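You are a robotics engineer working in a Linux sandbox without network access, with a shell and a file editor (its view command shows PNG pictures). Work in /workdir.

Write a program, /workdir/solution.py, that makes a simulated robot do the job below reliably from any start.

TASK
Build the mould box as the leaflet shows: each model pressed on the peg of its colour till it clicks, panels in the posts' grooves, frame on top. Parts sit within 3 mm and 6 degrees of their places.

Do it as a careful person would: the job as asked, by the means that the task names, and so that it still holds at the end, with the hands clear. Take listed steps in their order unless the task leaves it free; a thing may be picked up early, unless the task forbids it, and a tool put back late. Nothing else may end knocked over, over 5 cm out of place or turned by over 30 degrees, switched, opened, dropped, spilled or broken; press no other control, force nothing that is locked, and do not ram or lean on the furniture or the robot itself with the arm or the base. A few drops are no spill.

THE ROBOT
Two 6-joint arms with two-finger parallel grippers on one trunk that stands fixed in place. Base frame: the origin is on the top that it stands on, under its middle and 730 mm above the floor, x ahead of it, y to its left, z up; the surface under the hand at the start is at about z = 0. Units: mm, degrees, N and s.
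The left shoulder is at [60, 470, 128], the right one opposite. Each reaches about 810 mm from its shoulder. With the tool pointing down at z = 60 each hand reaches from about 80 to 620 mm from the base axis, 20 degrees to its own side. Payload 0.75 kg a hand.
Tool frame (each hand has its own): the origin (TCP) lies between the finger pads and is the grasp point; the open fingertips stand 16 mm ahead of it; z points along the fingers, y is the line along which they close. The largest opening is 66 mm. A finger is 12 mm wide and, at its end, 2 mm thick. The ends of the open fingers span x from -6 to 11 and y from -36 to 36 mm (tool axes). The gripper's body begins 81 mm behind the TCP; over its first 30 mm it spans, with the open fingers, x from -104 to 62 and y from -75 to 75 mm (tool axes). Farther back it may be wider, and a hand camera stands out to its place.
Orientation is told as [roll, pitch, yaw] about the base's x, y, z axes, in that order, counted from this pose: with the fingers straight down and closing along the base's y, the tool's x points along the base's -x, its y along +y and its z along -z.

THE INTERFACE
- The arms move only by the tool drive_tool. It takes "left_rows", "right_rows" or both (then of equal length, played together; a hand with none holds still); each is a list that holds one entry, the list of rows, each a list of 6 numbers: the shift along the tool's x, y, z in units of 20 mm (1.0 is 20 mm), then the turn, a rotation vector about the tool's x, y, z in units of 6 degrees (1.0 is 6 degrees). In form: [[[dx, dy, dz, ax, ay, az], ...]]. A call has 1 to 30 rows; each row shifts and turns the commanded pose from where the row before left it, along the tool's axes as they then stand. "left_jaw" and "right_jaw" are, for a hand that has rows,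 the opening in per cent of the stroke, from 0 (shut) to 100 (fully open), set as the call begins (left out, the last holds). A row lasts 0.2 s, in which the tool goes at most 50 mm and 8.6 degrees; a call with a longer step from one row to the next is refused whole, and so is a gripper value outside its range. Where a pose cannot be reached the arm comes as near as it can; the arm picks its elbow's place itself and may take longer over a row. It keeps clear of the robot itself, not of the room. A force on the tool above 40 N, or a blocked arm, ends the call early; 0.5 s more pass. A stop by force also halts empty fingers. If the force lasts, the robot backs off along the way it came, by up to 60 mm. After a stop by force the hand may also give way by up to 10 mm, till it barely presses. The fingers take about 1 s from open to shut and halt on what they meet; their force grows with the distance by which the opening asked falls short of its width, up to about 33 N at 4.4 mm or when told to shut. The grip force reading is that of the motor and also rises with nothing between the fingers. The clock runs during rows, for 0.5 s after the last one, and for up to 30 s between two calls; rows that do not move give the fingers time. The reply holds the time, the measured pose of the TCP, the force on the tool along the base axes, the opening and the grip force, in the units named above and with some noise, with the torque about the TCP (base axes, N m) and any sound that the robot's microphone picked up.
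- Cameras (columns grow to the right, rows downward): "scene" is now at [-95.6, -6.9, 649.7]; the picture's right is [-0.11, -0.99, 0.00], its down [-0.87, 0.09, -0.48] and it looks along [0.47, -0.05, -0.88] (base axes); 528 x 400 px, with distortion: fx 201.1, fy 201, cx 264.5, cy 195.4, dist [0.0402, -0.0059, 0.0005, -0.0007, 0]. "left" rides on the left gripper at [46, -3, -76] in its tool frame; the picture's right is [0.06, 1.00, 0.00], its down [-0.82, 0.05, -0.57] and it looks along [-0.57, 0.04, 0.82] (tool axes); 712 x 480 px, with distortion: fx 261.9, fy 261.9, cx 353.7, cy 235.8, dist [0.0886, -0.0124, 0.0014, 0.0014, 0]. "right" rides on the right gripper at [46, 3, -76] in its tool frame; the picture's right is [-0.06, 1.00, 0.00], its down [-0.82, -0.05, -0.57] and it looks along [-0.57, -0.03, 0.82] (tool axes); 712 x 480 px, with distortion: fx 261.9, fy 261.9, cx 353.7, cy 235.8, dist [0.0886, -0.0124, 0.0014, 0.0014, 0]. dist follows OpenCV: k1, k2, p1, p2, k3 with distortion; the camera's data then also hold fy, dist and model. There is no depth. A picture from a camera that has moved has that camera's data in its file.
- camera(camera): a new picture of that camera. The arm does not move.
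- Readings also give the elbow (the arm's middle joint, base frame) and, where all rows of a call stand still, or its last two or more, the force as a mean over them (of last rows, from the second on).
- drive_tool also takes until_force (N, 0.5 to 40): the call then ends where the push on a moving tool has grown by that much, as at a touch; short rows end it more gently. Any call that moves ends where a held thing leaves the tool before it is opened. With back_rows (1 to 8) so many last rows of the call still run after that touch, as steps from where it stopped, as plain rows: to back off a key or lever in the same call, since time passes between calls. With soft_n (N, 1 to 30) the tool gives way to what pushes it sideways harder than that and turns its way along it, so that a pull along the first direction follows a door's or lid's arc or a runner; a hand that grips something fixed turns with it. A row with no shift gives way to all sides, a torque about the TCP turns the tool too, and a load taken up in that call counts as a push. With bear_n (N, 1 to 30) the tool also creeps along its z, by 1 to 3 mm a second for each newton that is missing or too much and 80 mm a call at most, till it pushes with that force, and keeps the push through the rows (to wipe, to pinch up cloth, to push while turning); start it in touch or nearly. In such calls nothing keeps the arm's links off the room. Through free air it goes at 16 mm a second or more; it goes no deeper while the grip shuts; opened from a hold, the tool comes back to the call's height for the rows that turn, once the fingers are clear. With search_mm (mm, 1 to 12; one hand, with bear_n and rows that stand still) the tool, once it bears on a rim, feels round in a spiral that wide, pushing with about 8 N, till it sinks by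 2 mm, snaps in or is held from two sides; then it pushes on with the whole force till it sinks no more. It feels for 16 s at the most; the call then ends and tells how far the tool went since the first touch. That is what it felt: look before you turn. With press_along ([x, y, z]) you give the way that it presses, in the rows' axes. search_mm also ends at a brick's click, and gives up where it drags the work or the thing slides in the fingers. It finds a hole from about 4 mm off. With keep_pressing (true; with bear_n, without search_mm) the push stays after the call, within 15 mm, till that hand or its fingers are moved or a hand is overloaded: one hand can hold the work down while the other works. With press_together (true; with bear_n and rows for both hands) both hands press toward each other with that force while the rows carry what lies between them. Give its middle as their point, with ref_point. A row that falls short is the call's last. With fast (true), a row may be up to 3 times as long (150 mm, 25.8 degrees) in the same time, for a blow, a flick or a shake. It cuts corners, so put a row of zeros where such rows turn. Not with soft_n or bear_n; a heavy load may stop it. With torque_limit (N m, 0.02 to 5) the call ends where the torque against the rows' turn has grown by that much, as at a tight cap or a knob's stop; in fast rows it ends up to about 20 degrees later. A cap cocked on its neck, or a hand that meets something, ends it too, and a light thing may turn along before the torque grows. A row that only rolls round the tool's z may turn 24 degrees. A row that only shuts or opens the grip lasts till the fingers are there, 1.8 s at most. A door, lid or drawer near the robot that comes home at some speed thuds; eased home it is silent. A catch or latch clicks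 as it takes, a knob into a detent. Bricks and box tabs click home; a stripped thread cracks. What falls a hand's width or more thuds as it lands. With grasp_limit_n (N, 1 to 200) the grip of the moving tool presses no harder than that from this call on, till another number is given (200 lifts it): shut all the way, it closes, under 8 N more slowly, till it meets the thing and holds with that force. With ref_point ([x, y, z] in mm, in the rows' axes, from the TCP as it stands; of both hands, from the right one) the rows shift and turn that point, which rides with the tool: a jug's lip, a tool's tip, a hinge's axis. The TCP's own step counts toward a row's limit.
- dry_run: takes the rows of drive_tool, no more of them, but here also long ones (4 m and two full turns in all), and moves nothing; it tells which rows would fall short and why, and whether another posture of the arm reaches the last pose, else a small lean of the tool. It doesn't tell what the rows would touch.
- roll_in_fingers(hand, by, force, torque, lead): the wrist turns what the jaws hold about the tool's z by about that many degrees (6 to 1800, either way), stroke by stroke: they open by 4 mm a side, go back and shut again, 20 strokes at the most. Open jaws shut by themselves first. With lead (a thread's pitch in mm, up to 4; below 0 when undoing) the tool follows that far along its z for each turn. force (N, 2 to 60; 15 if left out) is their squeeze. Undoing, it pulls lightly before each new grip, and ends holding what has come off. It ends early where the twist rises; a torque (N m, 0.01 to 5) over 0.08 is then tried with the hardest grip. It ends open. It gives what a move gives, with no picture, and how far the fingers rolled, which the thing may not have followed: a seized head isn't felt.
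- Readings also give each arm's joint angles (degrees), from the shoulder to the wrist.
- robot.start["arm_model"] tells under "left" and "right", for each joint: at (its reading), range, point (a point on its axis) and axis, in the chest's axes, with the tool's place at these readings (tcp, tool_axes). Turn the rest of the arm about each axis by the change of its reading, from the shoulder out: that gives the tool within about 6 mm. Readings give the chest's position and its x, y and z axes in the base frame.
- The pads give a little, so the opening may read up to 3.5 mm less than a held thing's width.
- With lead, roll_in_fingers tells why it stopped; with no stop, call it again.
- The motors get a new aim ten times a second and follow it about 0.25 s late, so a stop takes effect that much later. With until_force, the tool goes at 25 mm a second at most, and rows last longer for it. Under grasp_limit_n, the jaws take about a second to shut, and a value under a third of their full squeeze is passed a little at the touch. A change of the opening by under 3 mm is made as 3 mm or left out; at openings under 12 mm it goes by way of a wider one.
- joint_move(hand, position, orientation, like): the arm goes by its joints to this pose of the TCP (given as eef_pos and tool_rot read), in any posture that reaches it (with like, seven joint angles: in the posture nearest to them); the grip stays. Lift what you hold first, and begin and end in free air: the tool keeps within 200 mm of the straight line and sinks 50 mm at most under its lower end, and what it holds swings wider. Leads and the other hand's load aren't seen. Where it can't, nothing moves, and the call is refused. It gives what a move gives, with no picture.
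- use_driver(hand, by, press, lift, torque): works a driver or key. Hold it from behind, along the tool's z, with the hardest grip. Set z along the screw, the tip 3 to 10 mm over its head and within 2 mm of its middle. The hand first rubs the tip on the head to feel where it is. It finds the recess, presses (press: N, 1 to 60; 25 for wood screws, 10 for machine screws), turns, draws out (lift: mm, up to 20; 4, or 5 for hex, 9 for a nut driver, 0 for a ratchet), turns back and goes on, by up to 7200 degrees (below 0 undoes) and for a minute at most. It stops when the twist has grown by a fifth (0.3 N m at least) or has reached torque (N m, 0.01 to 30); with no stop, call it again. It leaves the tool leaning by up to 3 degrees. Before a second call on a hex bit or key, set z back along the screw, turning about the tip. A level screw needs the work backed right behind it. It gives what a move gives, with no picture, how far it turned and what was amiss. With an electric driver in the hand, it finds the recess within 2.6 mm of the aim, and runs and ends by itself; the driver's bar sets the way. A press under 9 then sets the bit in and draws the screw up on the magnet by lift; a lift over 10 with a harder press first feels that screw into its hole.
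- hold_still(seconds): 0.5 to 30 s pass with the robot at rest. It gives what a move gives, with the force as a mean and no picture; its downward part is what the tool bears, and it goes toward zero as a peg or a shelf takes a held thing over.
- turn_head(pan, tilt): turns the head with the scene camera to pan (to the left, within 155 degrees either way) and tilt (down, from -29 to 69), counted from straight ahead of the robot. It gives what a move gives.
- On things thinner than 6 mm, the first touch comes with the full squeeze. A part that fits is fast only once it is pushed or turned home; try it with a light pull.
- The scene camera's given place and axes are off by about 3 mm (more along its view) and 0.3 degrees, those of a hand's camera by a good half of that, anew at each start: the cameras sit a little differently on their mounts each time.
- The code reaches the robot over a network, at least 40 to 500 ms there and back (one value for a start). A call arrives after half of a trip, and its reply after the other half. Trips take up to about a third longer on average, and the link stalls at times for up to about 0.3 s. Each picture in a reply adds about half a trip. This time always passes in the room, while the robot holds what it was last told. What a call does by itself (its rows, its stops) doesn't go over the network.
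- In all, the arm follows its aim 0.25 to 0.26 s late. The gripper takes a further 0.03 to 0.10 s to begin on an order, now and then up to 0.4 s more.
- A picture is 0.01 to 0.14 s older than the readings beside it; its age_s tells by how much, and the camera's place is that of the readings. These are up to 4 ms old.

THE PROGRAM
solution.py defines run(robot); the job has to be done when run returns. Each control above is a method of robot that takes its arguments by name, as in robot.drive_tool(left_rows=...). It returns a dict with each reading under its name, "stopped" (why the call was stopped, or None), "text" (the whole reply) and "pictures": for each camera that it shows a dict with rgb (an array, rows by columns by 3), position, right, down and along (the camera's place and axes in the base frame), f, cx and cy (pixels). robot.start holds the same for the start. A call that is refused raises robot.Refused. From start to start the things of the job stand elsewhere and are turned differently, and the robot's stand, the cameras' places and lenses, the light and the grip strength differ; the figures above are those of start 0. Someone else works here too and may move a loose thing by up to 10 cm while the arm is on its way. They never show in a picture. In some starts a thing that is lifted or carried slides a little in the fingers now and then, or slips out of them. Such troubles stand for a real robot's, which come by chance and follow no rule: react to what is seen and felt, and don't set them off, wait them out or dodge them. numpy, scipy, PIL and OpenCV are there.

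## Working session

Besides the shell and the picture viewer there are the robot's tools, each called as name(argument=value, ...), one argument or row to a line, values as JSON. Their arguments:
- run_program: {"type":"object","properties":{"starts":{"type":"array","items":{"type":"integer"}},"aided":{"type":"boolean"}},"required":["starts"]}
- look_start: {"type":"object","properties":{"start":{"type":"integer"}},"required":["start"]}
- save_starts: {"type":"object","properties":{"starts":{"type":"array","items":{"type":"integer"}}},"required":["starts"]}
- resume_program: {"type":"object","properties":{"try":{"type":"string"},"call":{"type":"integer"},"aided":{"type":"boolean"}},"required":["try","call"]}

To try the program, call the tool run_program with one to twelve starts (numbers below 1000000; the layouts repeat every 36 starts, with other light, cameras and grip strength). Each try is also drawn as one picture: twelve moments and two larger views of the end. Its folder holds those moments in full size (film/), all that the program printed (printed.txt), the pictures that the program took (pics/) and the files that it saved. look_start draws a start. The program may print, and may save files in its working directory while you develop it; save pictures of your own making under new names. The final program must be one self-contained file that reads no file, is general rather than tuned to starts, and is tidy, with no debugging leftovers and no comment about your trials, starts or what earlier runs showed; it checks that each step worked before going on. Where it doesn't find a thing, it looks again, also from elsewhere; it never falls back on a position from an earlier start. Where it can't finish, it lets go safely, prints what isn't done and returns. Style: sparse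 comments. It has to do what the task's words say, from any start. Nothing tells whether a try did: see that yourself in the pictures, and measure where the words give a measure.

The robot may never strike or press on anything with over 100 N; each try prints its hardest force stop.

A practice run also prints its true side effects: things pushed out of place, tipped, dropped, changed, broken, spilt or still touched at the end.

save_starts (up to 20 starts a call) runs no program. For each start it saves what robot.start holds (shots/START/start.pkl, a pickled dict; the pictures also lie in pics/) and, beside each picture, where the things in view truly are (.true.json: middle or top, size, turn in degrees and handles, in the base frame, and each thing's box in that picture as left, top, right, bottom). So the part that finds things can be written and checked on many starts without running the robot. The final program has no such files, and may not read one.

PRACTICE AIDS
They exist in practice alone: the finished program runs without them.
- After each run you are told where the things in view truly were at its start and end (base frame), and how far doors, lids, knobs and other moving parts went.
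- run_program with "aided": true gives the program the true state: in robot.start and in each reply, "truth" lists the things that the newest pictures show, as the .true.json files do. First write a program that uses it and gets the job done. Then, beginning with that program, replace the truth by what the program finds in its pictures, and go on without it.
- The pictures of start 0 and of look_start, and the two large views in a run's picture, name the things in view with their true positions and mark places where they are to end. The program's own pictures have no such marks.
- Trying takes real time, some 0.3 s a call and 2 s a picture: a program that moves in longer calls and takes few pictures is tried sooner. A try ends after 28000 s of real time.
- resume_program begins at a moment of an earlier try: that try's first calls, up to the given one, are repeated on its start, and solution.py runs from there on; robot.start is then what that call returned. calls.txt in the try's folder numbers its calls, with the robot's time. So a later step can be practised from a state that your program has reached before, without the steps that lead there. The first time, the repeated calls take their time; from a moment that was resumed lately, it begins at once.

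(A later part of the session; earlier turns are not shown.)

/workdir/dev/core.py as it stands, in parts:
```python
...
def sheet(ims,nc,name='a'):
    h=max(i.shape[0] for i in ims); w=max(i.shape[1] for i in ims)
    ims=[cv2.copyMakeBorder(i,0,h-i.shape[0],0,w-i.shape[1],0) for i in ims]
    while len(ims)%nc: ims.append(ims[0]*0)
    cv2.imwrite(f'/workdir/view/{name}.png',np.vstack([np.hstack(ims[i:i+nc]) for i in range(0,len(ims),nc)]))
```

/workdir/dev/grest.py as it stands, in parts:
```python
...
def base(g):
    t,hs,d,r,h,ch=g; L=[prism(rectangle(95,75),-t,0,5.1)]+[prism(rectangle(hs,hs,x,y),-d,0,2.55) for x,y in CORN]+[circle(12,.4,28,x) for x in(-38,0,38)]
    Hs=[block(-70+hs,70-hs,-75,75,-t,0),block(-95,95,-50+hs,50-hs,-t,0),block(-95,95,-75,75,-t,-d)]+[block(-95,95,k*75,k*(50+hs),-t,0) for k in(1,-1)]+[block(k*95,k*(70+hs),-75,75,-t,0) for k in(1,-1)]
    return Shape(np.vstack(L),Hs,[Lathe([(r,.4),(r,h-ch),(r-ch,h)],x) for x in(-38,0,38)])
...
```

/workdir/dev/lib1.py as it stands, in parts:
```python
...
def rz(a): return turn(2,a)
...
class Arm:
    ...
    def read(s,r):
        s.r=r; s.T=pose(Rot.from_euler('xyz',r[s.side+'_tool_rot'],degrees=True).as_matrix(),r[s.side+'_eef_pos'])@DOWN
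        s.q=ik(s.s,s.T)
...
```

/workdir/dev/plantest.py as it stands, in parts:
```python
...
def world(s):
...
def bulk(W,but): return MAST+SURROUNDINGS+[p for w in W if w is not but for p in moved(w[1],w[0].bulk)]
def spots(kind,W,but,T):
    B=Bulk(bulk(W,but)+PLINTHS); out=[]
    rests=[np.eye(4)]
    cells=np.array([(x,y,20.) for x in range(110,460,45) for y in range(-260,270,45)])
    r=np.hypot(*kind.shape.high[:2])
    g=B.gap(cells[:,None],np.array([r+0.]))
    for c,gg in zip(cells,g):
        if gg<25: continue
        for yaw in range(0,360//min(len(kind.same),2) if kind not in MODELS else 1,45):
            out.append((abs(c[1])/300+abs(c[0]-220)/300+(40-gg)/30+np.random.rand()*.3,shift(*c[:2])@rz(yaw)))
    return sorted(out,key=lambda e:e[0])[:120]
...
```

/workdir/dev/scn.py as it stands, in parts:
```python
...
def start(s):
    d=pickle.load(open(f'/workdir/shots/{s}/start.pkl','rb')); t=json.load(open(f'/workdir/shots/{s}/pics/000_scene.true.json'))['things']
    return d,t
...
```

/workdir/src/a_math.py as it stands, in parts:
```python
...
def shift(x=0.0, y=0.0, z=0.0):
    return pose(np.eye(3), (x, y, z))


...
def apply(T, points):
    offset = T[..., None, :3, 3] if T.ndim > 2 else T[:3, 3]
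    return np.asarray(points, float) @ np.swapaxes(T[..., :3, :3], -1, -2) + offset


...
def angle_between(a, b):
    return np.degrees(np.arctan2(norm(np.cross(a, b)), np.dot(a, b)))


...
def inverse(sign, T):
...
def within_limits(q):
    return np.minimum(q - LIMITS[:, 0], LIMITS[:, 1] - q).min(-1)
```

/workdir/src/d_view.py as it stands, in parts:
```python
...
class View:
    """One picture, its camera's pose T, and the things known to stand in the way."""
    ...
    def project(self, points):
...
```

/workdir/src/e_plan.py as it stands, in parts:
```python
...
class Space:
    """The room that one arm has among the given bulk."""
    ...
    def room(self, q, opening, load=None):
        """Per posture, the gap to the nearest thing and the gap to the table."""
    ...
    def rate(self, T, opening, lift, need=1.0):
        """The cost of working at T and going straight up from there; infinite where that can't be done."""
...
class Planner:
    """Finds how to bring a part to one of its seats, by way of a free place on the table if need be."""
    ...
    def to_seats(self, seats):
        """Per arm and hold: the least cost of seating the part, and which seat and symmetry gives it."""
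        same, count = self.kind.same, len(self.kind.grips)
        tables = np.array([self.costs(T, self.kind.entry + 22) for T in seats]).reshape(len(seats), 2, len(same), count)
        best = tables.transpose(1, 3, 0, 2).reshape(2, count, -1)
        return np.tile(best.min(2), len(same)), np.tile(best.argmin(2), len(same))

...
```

```bash
cd /workdir/dev && cat > /tmp/p1.py <<'E'
import sys; sys.path.insert(0,'/workdir/dev')
from plantest import *
for s,name in((0,'cask'),(1,'capstan'),(3,'buoy'),(0,'buoy')):
    W=world(s); base=[w for w in W if w[0] is BASE][0]; w=[w for w in W if w[0].name==name][0]; kind=w[0]
    sp=[Space(sg,bulk(W,w)) for sg in(1,-1)]
    P=Planner(kind,sp,40); print(s,name,w[1][:3,3],w[1][:3,2])
    tools=w[1]@P.holds
    for space in sp:
        likely=(tools[:,2,2]<-.5)&(abs(tools[:,2,1])<.48)
        q=inverse(space.sign,tools); ok=likely&(within_limits(q)>0)
        print(' arm',space.sign,likely.sum(),ok.sum())
        for i in np.flatnonzero(ok):
            if abs(tools[i,2,1])<.1: print('   ',i%len(kind.grips),angle_between(tools[i,:3,2],(0,0,-1)).round(),q[i].round(),*space.room(q[i:i+1],P.grips[i].opening),space.rate(tools[i],P.grips[i].opening,40))
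    e,_=P.to_seats([base[1]@shift(z=0)@kind.seats[0]]); print(e[:,:len(kind.grips)])
print(BASE.rests)
E
python3 /tmp/p1.py
```

```text
0 cask [156.53  45.56   8.53] [-0.43  0.88  0.19]
 arm 1 54 26
    12 4.0 [ 82.  48.  54.  -2.  81. -34.] [21.39] [6.01] 0.006399999999999958
    14 11.0 [ 78.  38.  73.   8.  60. -41.] [36.87] [5.69] 0.048400000000000075
    16 31.0 [ 73.  31.  91.  34.  39. -66.] [40.] [5.26] 0.3844000000000003
    18 56.0 [  67.   32.  105.   91.   39. -125.] [15.53] [5.23] 1.2544000000000006
    11 4.0 [ 81.  47.  56.  -2.  80. 146.] [11.91] [6.02] 0.031099508355307746
    13 11.0 [ 78.  38.  75.   8.  59. 139.] [31.5] [5.67] 0.04839999999999995
    15 31.0 [ 73.  31.  92.  35.  38. 113.] [19.44] [5.19] 0.38440000000000013
    17 56.0 [ 67.  32. 106.  92.  39.  54.] [-46.88] [-31.88] inf
 arm -1 54 32
    2 59.0 [  88.   16.  144. -148.   41.  -12.] [-11.77] [-40.05] inf
    8 27.0 [  82.   10.  126.  -24.   20. -141.] [-4.17] [5.22] inf
    10 19.0 [  81.   12.  119.  -11.   31. -155.] [3.94] [5.38] 1.864724115345783
    12 4.0 [  78.   19.  106.   -1.   51. -165.] [21.37] [6.01] 0.5624295342143287
    1 59.0 [  88.   15.  143. -147.   40.  167.] [-13.96] [0.06] inf
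    7 27.0 [ 82.  11. 125. -23.  21.  38.] [-6.46] [5.28] inf
    9 19.0 [ 80.  13. 118. -10.  31.  24.] [-1.06] [5.42] inf
    11 4.0 [ 78.  19. 105.  -1.  52.  15.] [11.91] [6.02] 0.03133369993674798
    13 11.0 [77. 28. 91.  3. 71. 12.] [31.49] [5.66] 0.04839999999999995
    15 31.0 [75. 42. 71.  6. 97. 10.] [19.44] [5.19] 0.38440000000000013
[[0.   0.16 0.16 0.58 0.58 0.81 0.81 1.08 1.08  inf  inf  inf  inf  inf  inf  inf  inf  inf  inf]
 [0.   0.16 0.16 0.58 0.58 0.81 0.81 1.08 1.08  inf  inf  inf  inf  inf  inf  inf  inf  inf  inf]]
1 capstan [ 417.18 -385.36   13.16] [ 0.6   0.8  -0.05]
 arm 1 48 44
    4 55.0 [ 26.  48.  72. -23. 110. -24.] [-12.17] [-29.35] inf
    6 48.0 [ 26.  44.  77. -21. 103. -24.] [-10.54] [-10.31] inf
    8 41.0 [ 25.  39.  82. -18.  96. -24.] [-2.52] [5.06] inf
    10 33.0 [ 23.  34.  88. -16.  88. -25.] [-0.34] [4.99] inf
    12 18.0 [ 20.  25.  98. -10.  72. -29.] [10.58] [5.22] 0.2511361675251662
    14 3.0 [ 16.  17. 109.  -2.  56. -36.] [27.8] [5.87] 0.003599999999999994
    16 17.0 [  8.  10. 122.  20.  37. -59.] [36.36] [5.28] 0.11560000000000005
    18 42.0 [  -3.   10.  135.   77.   35. -123.] [26.37] [5.16] 0.7056000000000003
    3 55.0 [ 26.  48.  73. -23. 110. 156.] [-12.87] [5.58] inf
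    5 48.0 [ 25.  43.  78. -21. 103. 156.] [-8.55] [5.31] inf
    7 41.0 [ 24.  38.  83. -18.  96. 156.] [7.15] [5.14] 1.3848267096500706
    9 33.0 [ 23.  33.  89. -16.  88. 155.] [16.64] [5.06] 0.43560000000000065
    11 18.0 [ 20.  24.  99. -10.  72. 151.] [28.98] [5.26] 0.1296000000000001
    13 3.0 [ 15.  16. 110.  -2.  56. 144.] [33.91] [5.88] 0.003600000000000029
    15 17.0 [  8.   9. 123.  20.  37. 120.] [37.] [5.24] 0.1155999999999999
    17 42.0 [ -4.  10. 136.  78.  35.  56.] [14.89] [5.07] 0.7055999999999996
 arm -1 48 0
[[1.17 1.62 1.6  2.09 2.06 2.28 2.25  inf 2.44  inf  inf  inf  inf  inf  inf  inf  inf  inf  inf]
 [ inf 1.62 1.6  2.09 2.06 2.28 2.25  inf 2.44  inf  inf  inf  inf  inf  inf  inf  inf  inf  inf]]
3 buoy [ 134.85 -200.37   12.8 ] [-0.45  0.89  0.  ]
 arm 1 48 43
    4 52.0 [ 91.  33. 100. -20.  95. -19.] [-17.73] [-20.91] inf
    6 45.0 [ 90.  29. 104. -19.  89. -19.] [-15.73] [-1.96] inf
    8 38.0 [ 89.  24. 108. -17.  83. -21.] [-11.58] [5.28] inf
    10 30.0 [ 87.  19. 113. -15.  75. -23.] [-3.21] [5.26] inf
    12 15.0 [ 83.  10. 121. -10.  61. -29.] [22.46] [5.58] 0.08999999999999986
    14 0.0 [ 77.   3. 130.   0.  47. -40.] [40.] [6.31] 1.9693683752058318e-32
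    16 20.0 [ 66.  -4. 141.  29.  33. -74.] [40.] [5.46] 0.16000000000000014
    18 45.0 [  49.    1.  151.   81.   42. -139.] [40.] [5.49] 0.8100000000000004
    3 52.0 [ 91.  32. 101. -20.  95. 161.] [-14.71] [5.72] inf
    5 45.0 [ 90.  28. 105. -19.  89. 160.] [-11.18] [5.49] inf
    7 38.0 [ 88.  23. 109. -17.  83. 159.] [-3.67] [5.36] inf
    9 30.0 [ 87.  18. 113. -15.  75. 157.] [6.21] [5.33] 1.3276014643720702
    11 15.0 [ 82.   9. 122. -10.  61. 151.] [27.54] [5.61] 0.09000000000000002
    13 0.0 [ 76.   2. 131.  -0.  47. 139.] [40.] [6.31] 3.8129159931068463e-31
    15 20.0 [ 65.  -4. 142.  30.  33. 104.] [40.] [5.42] 0.15999999999999992
    17 45.0 [ 48.   1. 152.  82.  42.  39.] [14.27] [-1.97] inf
 arm -1 48 24
    4 52.0 [ 91.  45.  77. -67.  24. -96.] [-17.74] [-20.91] inf
    6 45.0 [  90.   46.   71.  -43.   28. -121.] [-15.74] [-1.96] inf
    8 38.0 [  89.   48.   64.  -27.   36. -136.] [-11.59] [5.28] inf
    10 30.0 [  88.   51.   53.  -16.   49. -147.] [-3.22] [5.27] inf
    3 52.0 [ 91.  45.  76. -65.  24.  81.] [-14.72] [5.72] inf
    5 45.0 [ 90.  46.  70. -42.  29.  58.] [-11.18] [5.49] inf
    7 38.0 [ 89.  48.  62. -26.  37.  42.] [-3.68] [5.36] inf
    9 30.0 [ 88.  52.  51. -16.  50.  32.] [6.2] [5.33] 1.3220226983739265
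[[0.33 0.65 0.65 1.1  1.09 1.31 1.29  inf 1.52  inf  inf  inf  inf  inf  inf  inf  inf  inf  inf]
 [0.33 0.65 0.65 1.1  1.09 1.31 1.29  inf 1.52  inf  inf  inf  inf  inf  inf  inf  inf  inf  inf]]
0 buoy [ 168.85 -233.27   12.8 ] [0.78 0.63 0.  ]
 arm 1 48 38
    4 52.0 [ 55.  33. 101.  12.  97.  11.] [-35.91] [-20.91] inf
    6 45.0 [ 55.  28. 105.  11.  91.  12.] [-16.96] [-1.96] inf
    8 38.0 [ 56.  24. 109.  10.  84.  12.] [1.57] [5.28] 3.2971364501379288
    10 30.0 [ 57.  18. 114.   9.  77.  14.] [21.91] [5.26] 0.3599999999999998
    12 15.0 [ 60.   9. 123.   6.  62.  17.] [33.05] [5.58] 0.08999999999999986
    14 0.0 [ 64.  -0. 134.  -0.  46.  25.] [30.2] [6.31] 1.9693683752058318e-32
    16 20.0 [ 72.  -9. 147. -24.  27.  53.] [22.08] [5.46] 1.2102951837827771
    18 45.0 [  87.   -6.  161. -103.   33.  143.] [4.44] [5.48] inf
    7 38.0 [  56.   23.  110.   10.   84. -167.] [29.54] [5.36] 1.482124940172076
    9 30.0 [  57.   18.  115.    9.   77. -166.] [32.83] [5.33] 1.0877828411384753
    11 15.0 [  60.    8.  124.    6.   62. -163.] [32.13] [5.61] 0.3836348041349785
    13 0.0 [  64.   -1.  135.   -0.   46. -155.] [28.4] [6.31] 3.8129159931068463e-31
    15 20.0 [  72.   -9.  148.  -25.   27. -126.] [18.97] [5.42] 2.197761433593654
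    17 45.0 [  88.   -6.  161. -104.   33.  -34.] [1.44] [-1.97] inf
 arm -1 48 0
[[0.33 0.65 0.65 1.1  1.09 1.31 1.29  inf 1.52  inf  inf  inf  inf  inf  inf  inf  inf  inf  inf]
 [0.33 0.65 0.65 1.1  1.09 1.31 1.29  inf 1.52  inf  inf  inf  inf  inf  inf  inf  inf  inf  inf]]
[array([[ 1.,  0.,  0.,  0.],
       [ 0.,  1.,  0.,  0.],
       [ 0.,  0.,  1., 15.],
       [ 0.,  0.,  0.,  1.]])]
```

```bash
cd /workdir/dev && python3 - <<'E'
s=open('plantest.py').read()
s=s.replace("""        for yaw in range(0,360//min(len(kind.same),2) if kind not in MODELS else 1,45):
            out.append((abs(c[1])/300+abs(c[0]-220)/300+(40-gg)/30+np.random.rand()*.3,shift(*c[:2])@rz(yaw)))""",
"""        for R in ([rz(a)@kind.rests[0] for a in range(0,360,45)]+[np.eye(4)] if kind in MODELS else [rz(a) for a in range(0,360//min(len(kind.same),2),45)]):
            out.append((norm(c[:2]-(T[:2,3]+[300,-30])/2)/300+(40-gg)/30+np.random.rand()*.3,shift(*c[:2])@R))""")
open('plantest.py','w').write(s)
E
(timeout 550 python3 plantest.py $(seq 0 17) > /tmp/a.txt &  timeout 550 python3 plantest.py $(seq 18 35) > /tmp/b.txt; wait); cat /tmp/a.txt /tmp/b.txt
```

```text
0 [295. -51.] cask:R5.6>R1.2 buoy:R5.9 caps:R3.2 post:L0.0 post:L0.0 post:L0.4 post:R0.4 long:L0.0 long:L1.2 shor:L0.2 shor:L3.0 fram:R0.0 32s
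1 [334. -52.] cask:R1.2 buoy:R2.4 caps:R7.6>R3.2 post:L0.0 post:L0.0 post:L1.3 post:R0.0 long:L0.0 long:L5.0>R0.4 shor:L0.6 shor:L1.4 fram:R0.0 16s
2 [319. -39.] cask:R5.5>R1.3 buoy:R2.1 caps:R6.0 post:L0.0 post:L0.0 post:L0.4 post:R0.0 long:L0.0 long:L5.0>R0.4 shor:L0.6 shor:L1.3 fram:R0.0 15s
3 [326. -18.] cask:R4.2 buoy:R6.5>R2.1 caps:R3.2 post:L0.0 post:L0.0 post:L0.3 post:R0.0 long:L0.0 long:L0.6 shor:L0.1 shor:L2.1 fram:R0.0 15s
4 [207. -86.] cask:R1.3 buoy:R2.2 caps:L7.6>R3.2 post:L0.0 post:L0.0 post:L1.3 post:R0.0 long:L0.0 long:L4.9>R0.4 shor:L0.6 shor:L0.9 fram:R0.0 14s
5 [208. -80.] cask:R1.3 buoy:R6.2>R2.1 caps:R3.2 post:L0.0 post:L0.0 post:R2.2 post:R0.0 long:L0.0 long:L0.4 shor:L0.9 shor:R3.6 fram:R0.0 12s
6 [332. -46.] cask:R1.2 buoy:R2.2 caps:R3.2 post:L0.0 post:L0.2 post:L0.4 post:L2.6 long:L0.0 long:L1.5 shor:L0.1 shor:L4.0 fram:R0.0 4s
7 [ 350. -122.] cask:R1.3 buoy:R2.1 caps:R3.8 post:L0.4 post:L4.2 post:L1.3 post:R1.3 long:L1.5 long:L4.7>R0.4 shor:L1.6 shor:L5.2>R0.9 fram:R0.0 5s
8 [341. -43.] cask:R5.8>R1.2 buoy:R7.1>R2.2 caps:L6.1 post:L0.0 post:R0.0 post:L0.0 post:R0.4 long:L0.0 long:L5.0>R0.4 shor:L0.7 shor:L0.9 fram:R0.0 32s
9 [216. -69.] cask:R5.6>R1.2 buoy:R2.2 caps:R3.4 post:L0.0 post:L0.0 post:R2.0 post:R0.0 long:L0.0 long:L0.4 shor:L0.9 shor:R3.6 fram:R0.0 14s
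10 [ 359. -146.] cask:R1.2 buoy:R3.0 caps:R3.2 post:L1.1 post:L1.3 post:R0.0 post:R0.8 long:L4.4>R0.1 long:L4.3>R0.1 shor:L4.1 shor:L4.0 fram:R0.0 4s
11 [387.  50.] cask:R1.2 buoy:R2.1 caps:R3.5 post:L0.0 post:L0.0 post:R0.0 post:R1.3 long:L0.0 long:L0.4 shor:L0.1 shor:L1.0 fram:R0.8 3s
12 [317. -99.] cask:R4.0 buoy:R6.6>R2.1 caps:R8.7>R3.2 post:L0.0 post:R0.1 post:R0.0 post:R0.0 long:L0.5 long:L1.4 shor:L1.0 shor:R1.5 fram:R0.0 22s
13 [201.  39.] cask:R1.2 buoy:R3.8 caps:R3.2 post:L0.0 post:L0.0 post:L0.0 post:R0.4 long:L0.0 long:L0.0 shor:L0.1 shor:L0.9 fram:R0.0 4s
14 [361. -26.] cask:L1.5 buoy:R2.2 caps:R8.2>R3.3 post:L0.0 post:L0.0 post:L1.3 post:R0.0 long:L0.0 long:L0.9 shor:L0.9 shor:L4.5>R0.1 fram:R0.0 15s
15 [298. -27.] cask:R1.2 buoy:R2.1 caps:R3.4 post:L0.0 post:L0.0 post:R0.0 post:R0.0 long:L0.0 long:L0.4 shor:L0.9 shor:L5.1>R0.4 fram:R0.0 5s
16 [310. -16.] cask:R1.7 buoy:R6.4>R2.2 caps:R3.4 post:L0.0 post:L0.0 post:L0.4 post:R0.0 long:L0.0 long:L0.4 shor:L0.2 shor:R4.2 fram:R0.0 16s
17 [318. -77.] cask:R1.3 buoy:R5.6 caps:R7.6>R3.2 post:L0.0 post:L0.0 post:R2.6 post:R0.0 long:L0.4 long:L1.0 shor:L0.1 shor:L5.4>R0.9 fram:R0.0 16s
18 [346.  17.] cask:R1.3 buoy:R2.2 caps:R7.4>R3.2 post:L0.0 post:L0.0 post:L0.0 post:R0.0 long:L0.0 long:L0.4 shor:L0.1 shor:L1.3 fram:R0.0 15s
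19 [375. -16.] cask:L1.2 buoy:R4.1 caps:R3.2 post:L0.0 post:L0.0 post:L0.4 post:L1.3 long:L0.0 long:L4.6>R0.0 shor:L0.6 shor:L1.3 fram:R0.0 4s
20 [373. -89.] cask:R2.4 buoy:R8.4>R2.1 caps:R3.7 post:L0.0 post:R1.6 post:R0.4 post:R0.3 long:L1.3 long:L4.5>R0.0 shor:L1.4 shor:R3.6 fram:R0.0 14s
21 [334. -25.] cask:R1.8 buoy:R2.2 caps:R8.0>R3.2 post:L0.0 post:L0.0 post:R0.0 post:R0.4 long:L0.0 long:L0.4 shor:L0.1 shor:L4.0 fram:R0.0 15s
22 [358. -28.] cask:R1.2 buoy:R6.2>R2.1 caps:R10.1>R3.2 post:L0.0 post:L0.0 post:R0.0 post:R0.0 long:L0.5 long:L0.4 shor:L0.1 shor:L5.4>R0.9 fram:R0.0 22s
23 [180.  30.] cask:L1.3 buoy:R4.3 caps:R3.2 post:L0.0 post:L0.0 post:L0.0 post:L0.0 long:L0.0 long:L0.0 shor:L0.1 shor:L0.9 fram:R0.0 4s
24 [300. -63.] cask:L1.6 buoy:R2.1 caps:R3.2 post:L0.8 post:L0.0 post:R0.4 post:R0.6 long:L0.4 long:L0.4 shor:L0.9 shor:R1.7 fram:R0.0 5s
25 [342. -31.] cask:R1.3 buoy:R2.2 caps:R3.2 post:L0.0 post:L0.0 post:L1.1 post:R0.0 long:L0.4 long:L0.4 shor:L0.1 shor:R2.4 fram:R0.0 5s
26 [312. -36.] cask:R6.0>R1.2 buoy:R2.8 caps:R8.5>R3.2 post:L0.0 post:R0.0 post:R0.0 post:L0.0 long:L0.0 long:L0.4 shor:L0.1 shor:L5.6>R0.9 fram:R0.0 29s
27 [311.  -5.] cask:R3.5 buoy:R2.2 caps:R4.1 post:L0.0 post:R0.0 post:L0.0 post:R0.0 long:L0.0 long:L0.1 shor:L0.9 shor:L5.2>R0.5 fram:R0.0 7s
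28 [219.  17.] cask:R1.3 buoy:R3.9 caps:R3.5 post:L0.6 post:L0.0 post:L0.0 post:L0.0 long:L0.0 long:L0.0 shor:L0.2 shor:L0.9 fram:R0.0 6s
29 [269. -74.] cask:FAIL buoy:R2.2 caps:L10.7>R3.2 post:L0.0 post:R0.0 post:R0.0 post:R0.2 long:L0.4 long:L0.4 shor:L0.1 shor:R2.5 fram:R0.0 16s
30 [ 338. -119.] cask:R1.3 buoy:R2.2 caps:R7.5>R3.2 post:R0.0 post:L0.4 post:R0.4 post:R0.0 long:R1.5 long:R1.3 shor:R0.6 shor:R1.4 fram:R0.0 13s
31 [386. -70.] cask:R1.3 buoy:L2.5 caps:L3.2 post:L0.0 post:L1.2 post:R0.4 post:R0.0 long:L0.5 long:L3.3 shor:L1.3 shor:R4.1 fram:R0.0 4s
32 [331. -36.] cask:L6.0>L1.3 buoy:R7.2>R2.1 caps:R3.2 post:L0.0 post:L0.0 post:L1.3 post:R0.0 long:L0.4 long:L0.4 shor:L0.1 shor:L5.5>R0.9 fram:R0.0 29s
33 [275. -52.] cask:R1.2 buoy:R2.2 caps:R7.6>R3.2 post:L0.0 post:L0.0 post:R0.0 post:L1.3 long:L0.0 long:L4.9>R0.0 shor:L0.6 shor:L0.9 fram:R0.0 14s
34 [ 344. -109.] cask:R1.2 buoy:R2.2 caps:R7.8>R3.2 post:L0.1 post:R0.0 post:R0.0 post:R0.4 long:L1.5 long:R4.1 shor:L1.7 shor:R1.8 fram:R0.0 19s
35 [187. -86.] cask:R1.3 buoy:FAIL caps:R4.9 post:L0.0 post:L0.0 post:R1.3 post:L1.3 long:L0.4 long:L0.4 shor:L0.1 shor:L5.2>R0.9 fram:R0.0 5s
```

```bash
cd /workdir && ls shots/0/pics runs/007_start0/pics | head -20; cat > /tmp/c1.py <<'E'
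import sys; sys.path.insert(0,'/workdir/dev')
from scn import *
def white_of(rgb):
    p=cv2.blur(rgb.astype(np.float32),(5,5)).reshape(-1,3)[::7]
    top=p.max(1); pale=(top-p.min(1))<0.25*top
    p=p[pale]; lo,hi=np.percentile(p.sum(1),[70,92])
    return p[(p.sum(1)>=lo)&(p.sum(1)<=hi)].mean(0)
st={}
for s in range(36):
    d,t=start(s)
    ws=[]
    for cam in('scene','left','right'):
        v=View(d['pictures'][cam]); w=white_of(d['pictures'][cam]['rgb']); ws.append(w.round())
        h=cv2.cvtColor(v.rgb/w,cv2.COLOR_RGB2HSV)
        if cam!='scene': continue
        for x in t:
            p=np.array(x['centre'],float)
            if 'frame' in x['name']: p=apply(shift(*p)@rz(x['yaw']),[0,50,4])
            if 'base' in x['name']: p=apply(shift(*p)@rz(x['yaw']),[0,50,3])
            if 'block' in x['name']: p=apply(shift(*p)@rz(x['yaw']),[0,-66,9])
            u=np.round(v.project(p)).astype(int)
            if 0<=u[0]<528 and 0<=u[1]<400:
                c=h[u[1],u[0]]*[1,100,100]
                if 'buoy' in x['name']: c[0]=(c[0]+180)%360-180
                st.setdefault(x['name'],[]).append(c)
    if s<12: print(s,*ws)
for k,a in st.items(): print(k,len(a),*np.percentile(a,[3,10,50,90,97],axis=0).T.round())
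ims=[cv2.resize(start(s)[0]['pictures'][c]['rgb'][...,::-1],(356,240)) for s in range(1,7) for c in('left','right')]
sheet(ims,4)
E
python3 /tmp/c1.py
```

```text
runs/007_start0/pics:
000_left.json
000_left.png
000_right.json
000_right.png
000_scene.json
000_scene.png
010_right.json
010_right.png
016_right.json
016_right.png
022_right.json
022_right.png
028_right.json
028_right.png
034_right.json
034_right.png
040_right.json
040_right.png
045_right.json
0 [138. 132. 121.] [161. 156. 144.] [182. 176. 166.]
1 [162. 159. 148.] [165. 165. 155.] [190. 180. 164.]
2 [149. 148. 143.] [167. 165. 155.] [168. 177. 176.]
3 [160. 159. 154.] [145. 147. 144.] [173. 174. 173.]
4 [164. 162. 148.] [172. 170. 157.] [178. 174. 160.]
5 [155. 150. 138.] [163. 159. 144.] [164. 170. 160.]
6 [137. 138. 132.] [100. 102.  97.] [150. 154. 146.]
7 [167. 161. 147.] [175. 172. 156.] [207. 202. 186.]
8 [148. 148. 140.] [169. 167. 156.] [149. 163. 158.]
9 [145. 143. 134.] [158. 154. 141.] [170. 170. 161.]
10 [141. 133. 122.] [153. 160. 152.] [168. 162. 150.]
11 [136. 137. 130.] [142. 142. 132.] [151. 151. 143.]
mould base 36 [165. 197. 211. 240. 263.] [1. 1. 2. 3. 4.] [63. 66. 70. 72. 73.]
corner post 144 [189. 200. 212. 222. 224.] [ 8. 10. 13. 16. 18.] [19. 23. 36. 45. 49.]
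short side panel 72 [202. 203. 205. 208. 209.] [17. 26. 48. 55. 56.] [51. 53. 58. 63. 64.]
long side panel 72 [203. 204. 205. 207. 207.] [38. 40. 53. 58. 58.] [52. 56. 61. 65. 65.]
tie frame 36 [17. 18. 19. 21. 22.] [59. 63. 71. 73. 75.] [70. 72. 86. 95. 98.]
model buoy 36 [ 3.  3.  4.  8. 10.] [51. 53. 59. 63. 64.] [47. 56. 74. 87. 90.]
model cask 36 [261. 262. 264. 265. 267.] [39. 40. 42. 44. 44.] [64. 70. 83. 94. 99.]
model capstan 36 [46. 46. 47. 50. 50.] [49. 51. 56. 60. 62.] [67. 69. 80. 94. 97.]
mould box leaflet 36 [ 29.  33.  46. 153. 223.] [0. 1. 4. 6. 7.] [ 19.  24.  85. 104. 106.]
slotted block 35 [31. 31. 32. 34. 34.] [42. 44. 47. 51. 53.] [59. 64. 76. 83. 85.]
silicone tub 30 [  1.  27. 341. 354. 357.] [ 2.  3. 18. 27. 28.] [14. 17. 28. 82. 95.]
model paint pot 5 [153. 173. 218. 222. 223.] [ 7.  9. 18. 42. 53.] [24. 24. 33. 56. 61.]
lamp mast 2 [43. 44. 47. 51. 51.] [ 7.  8. 11. 14. 14.] [72. 73. 79. 85. 86.]
```

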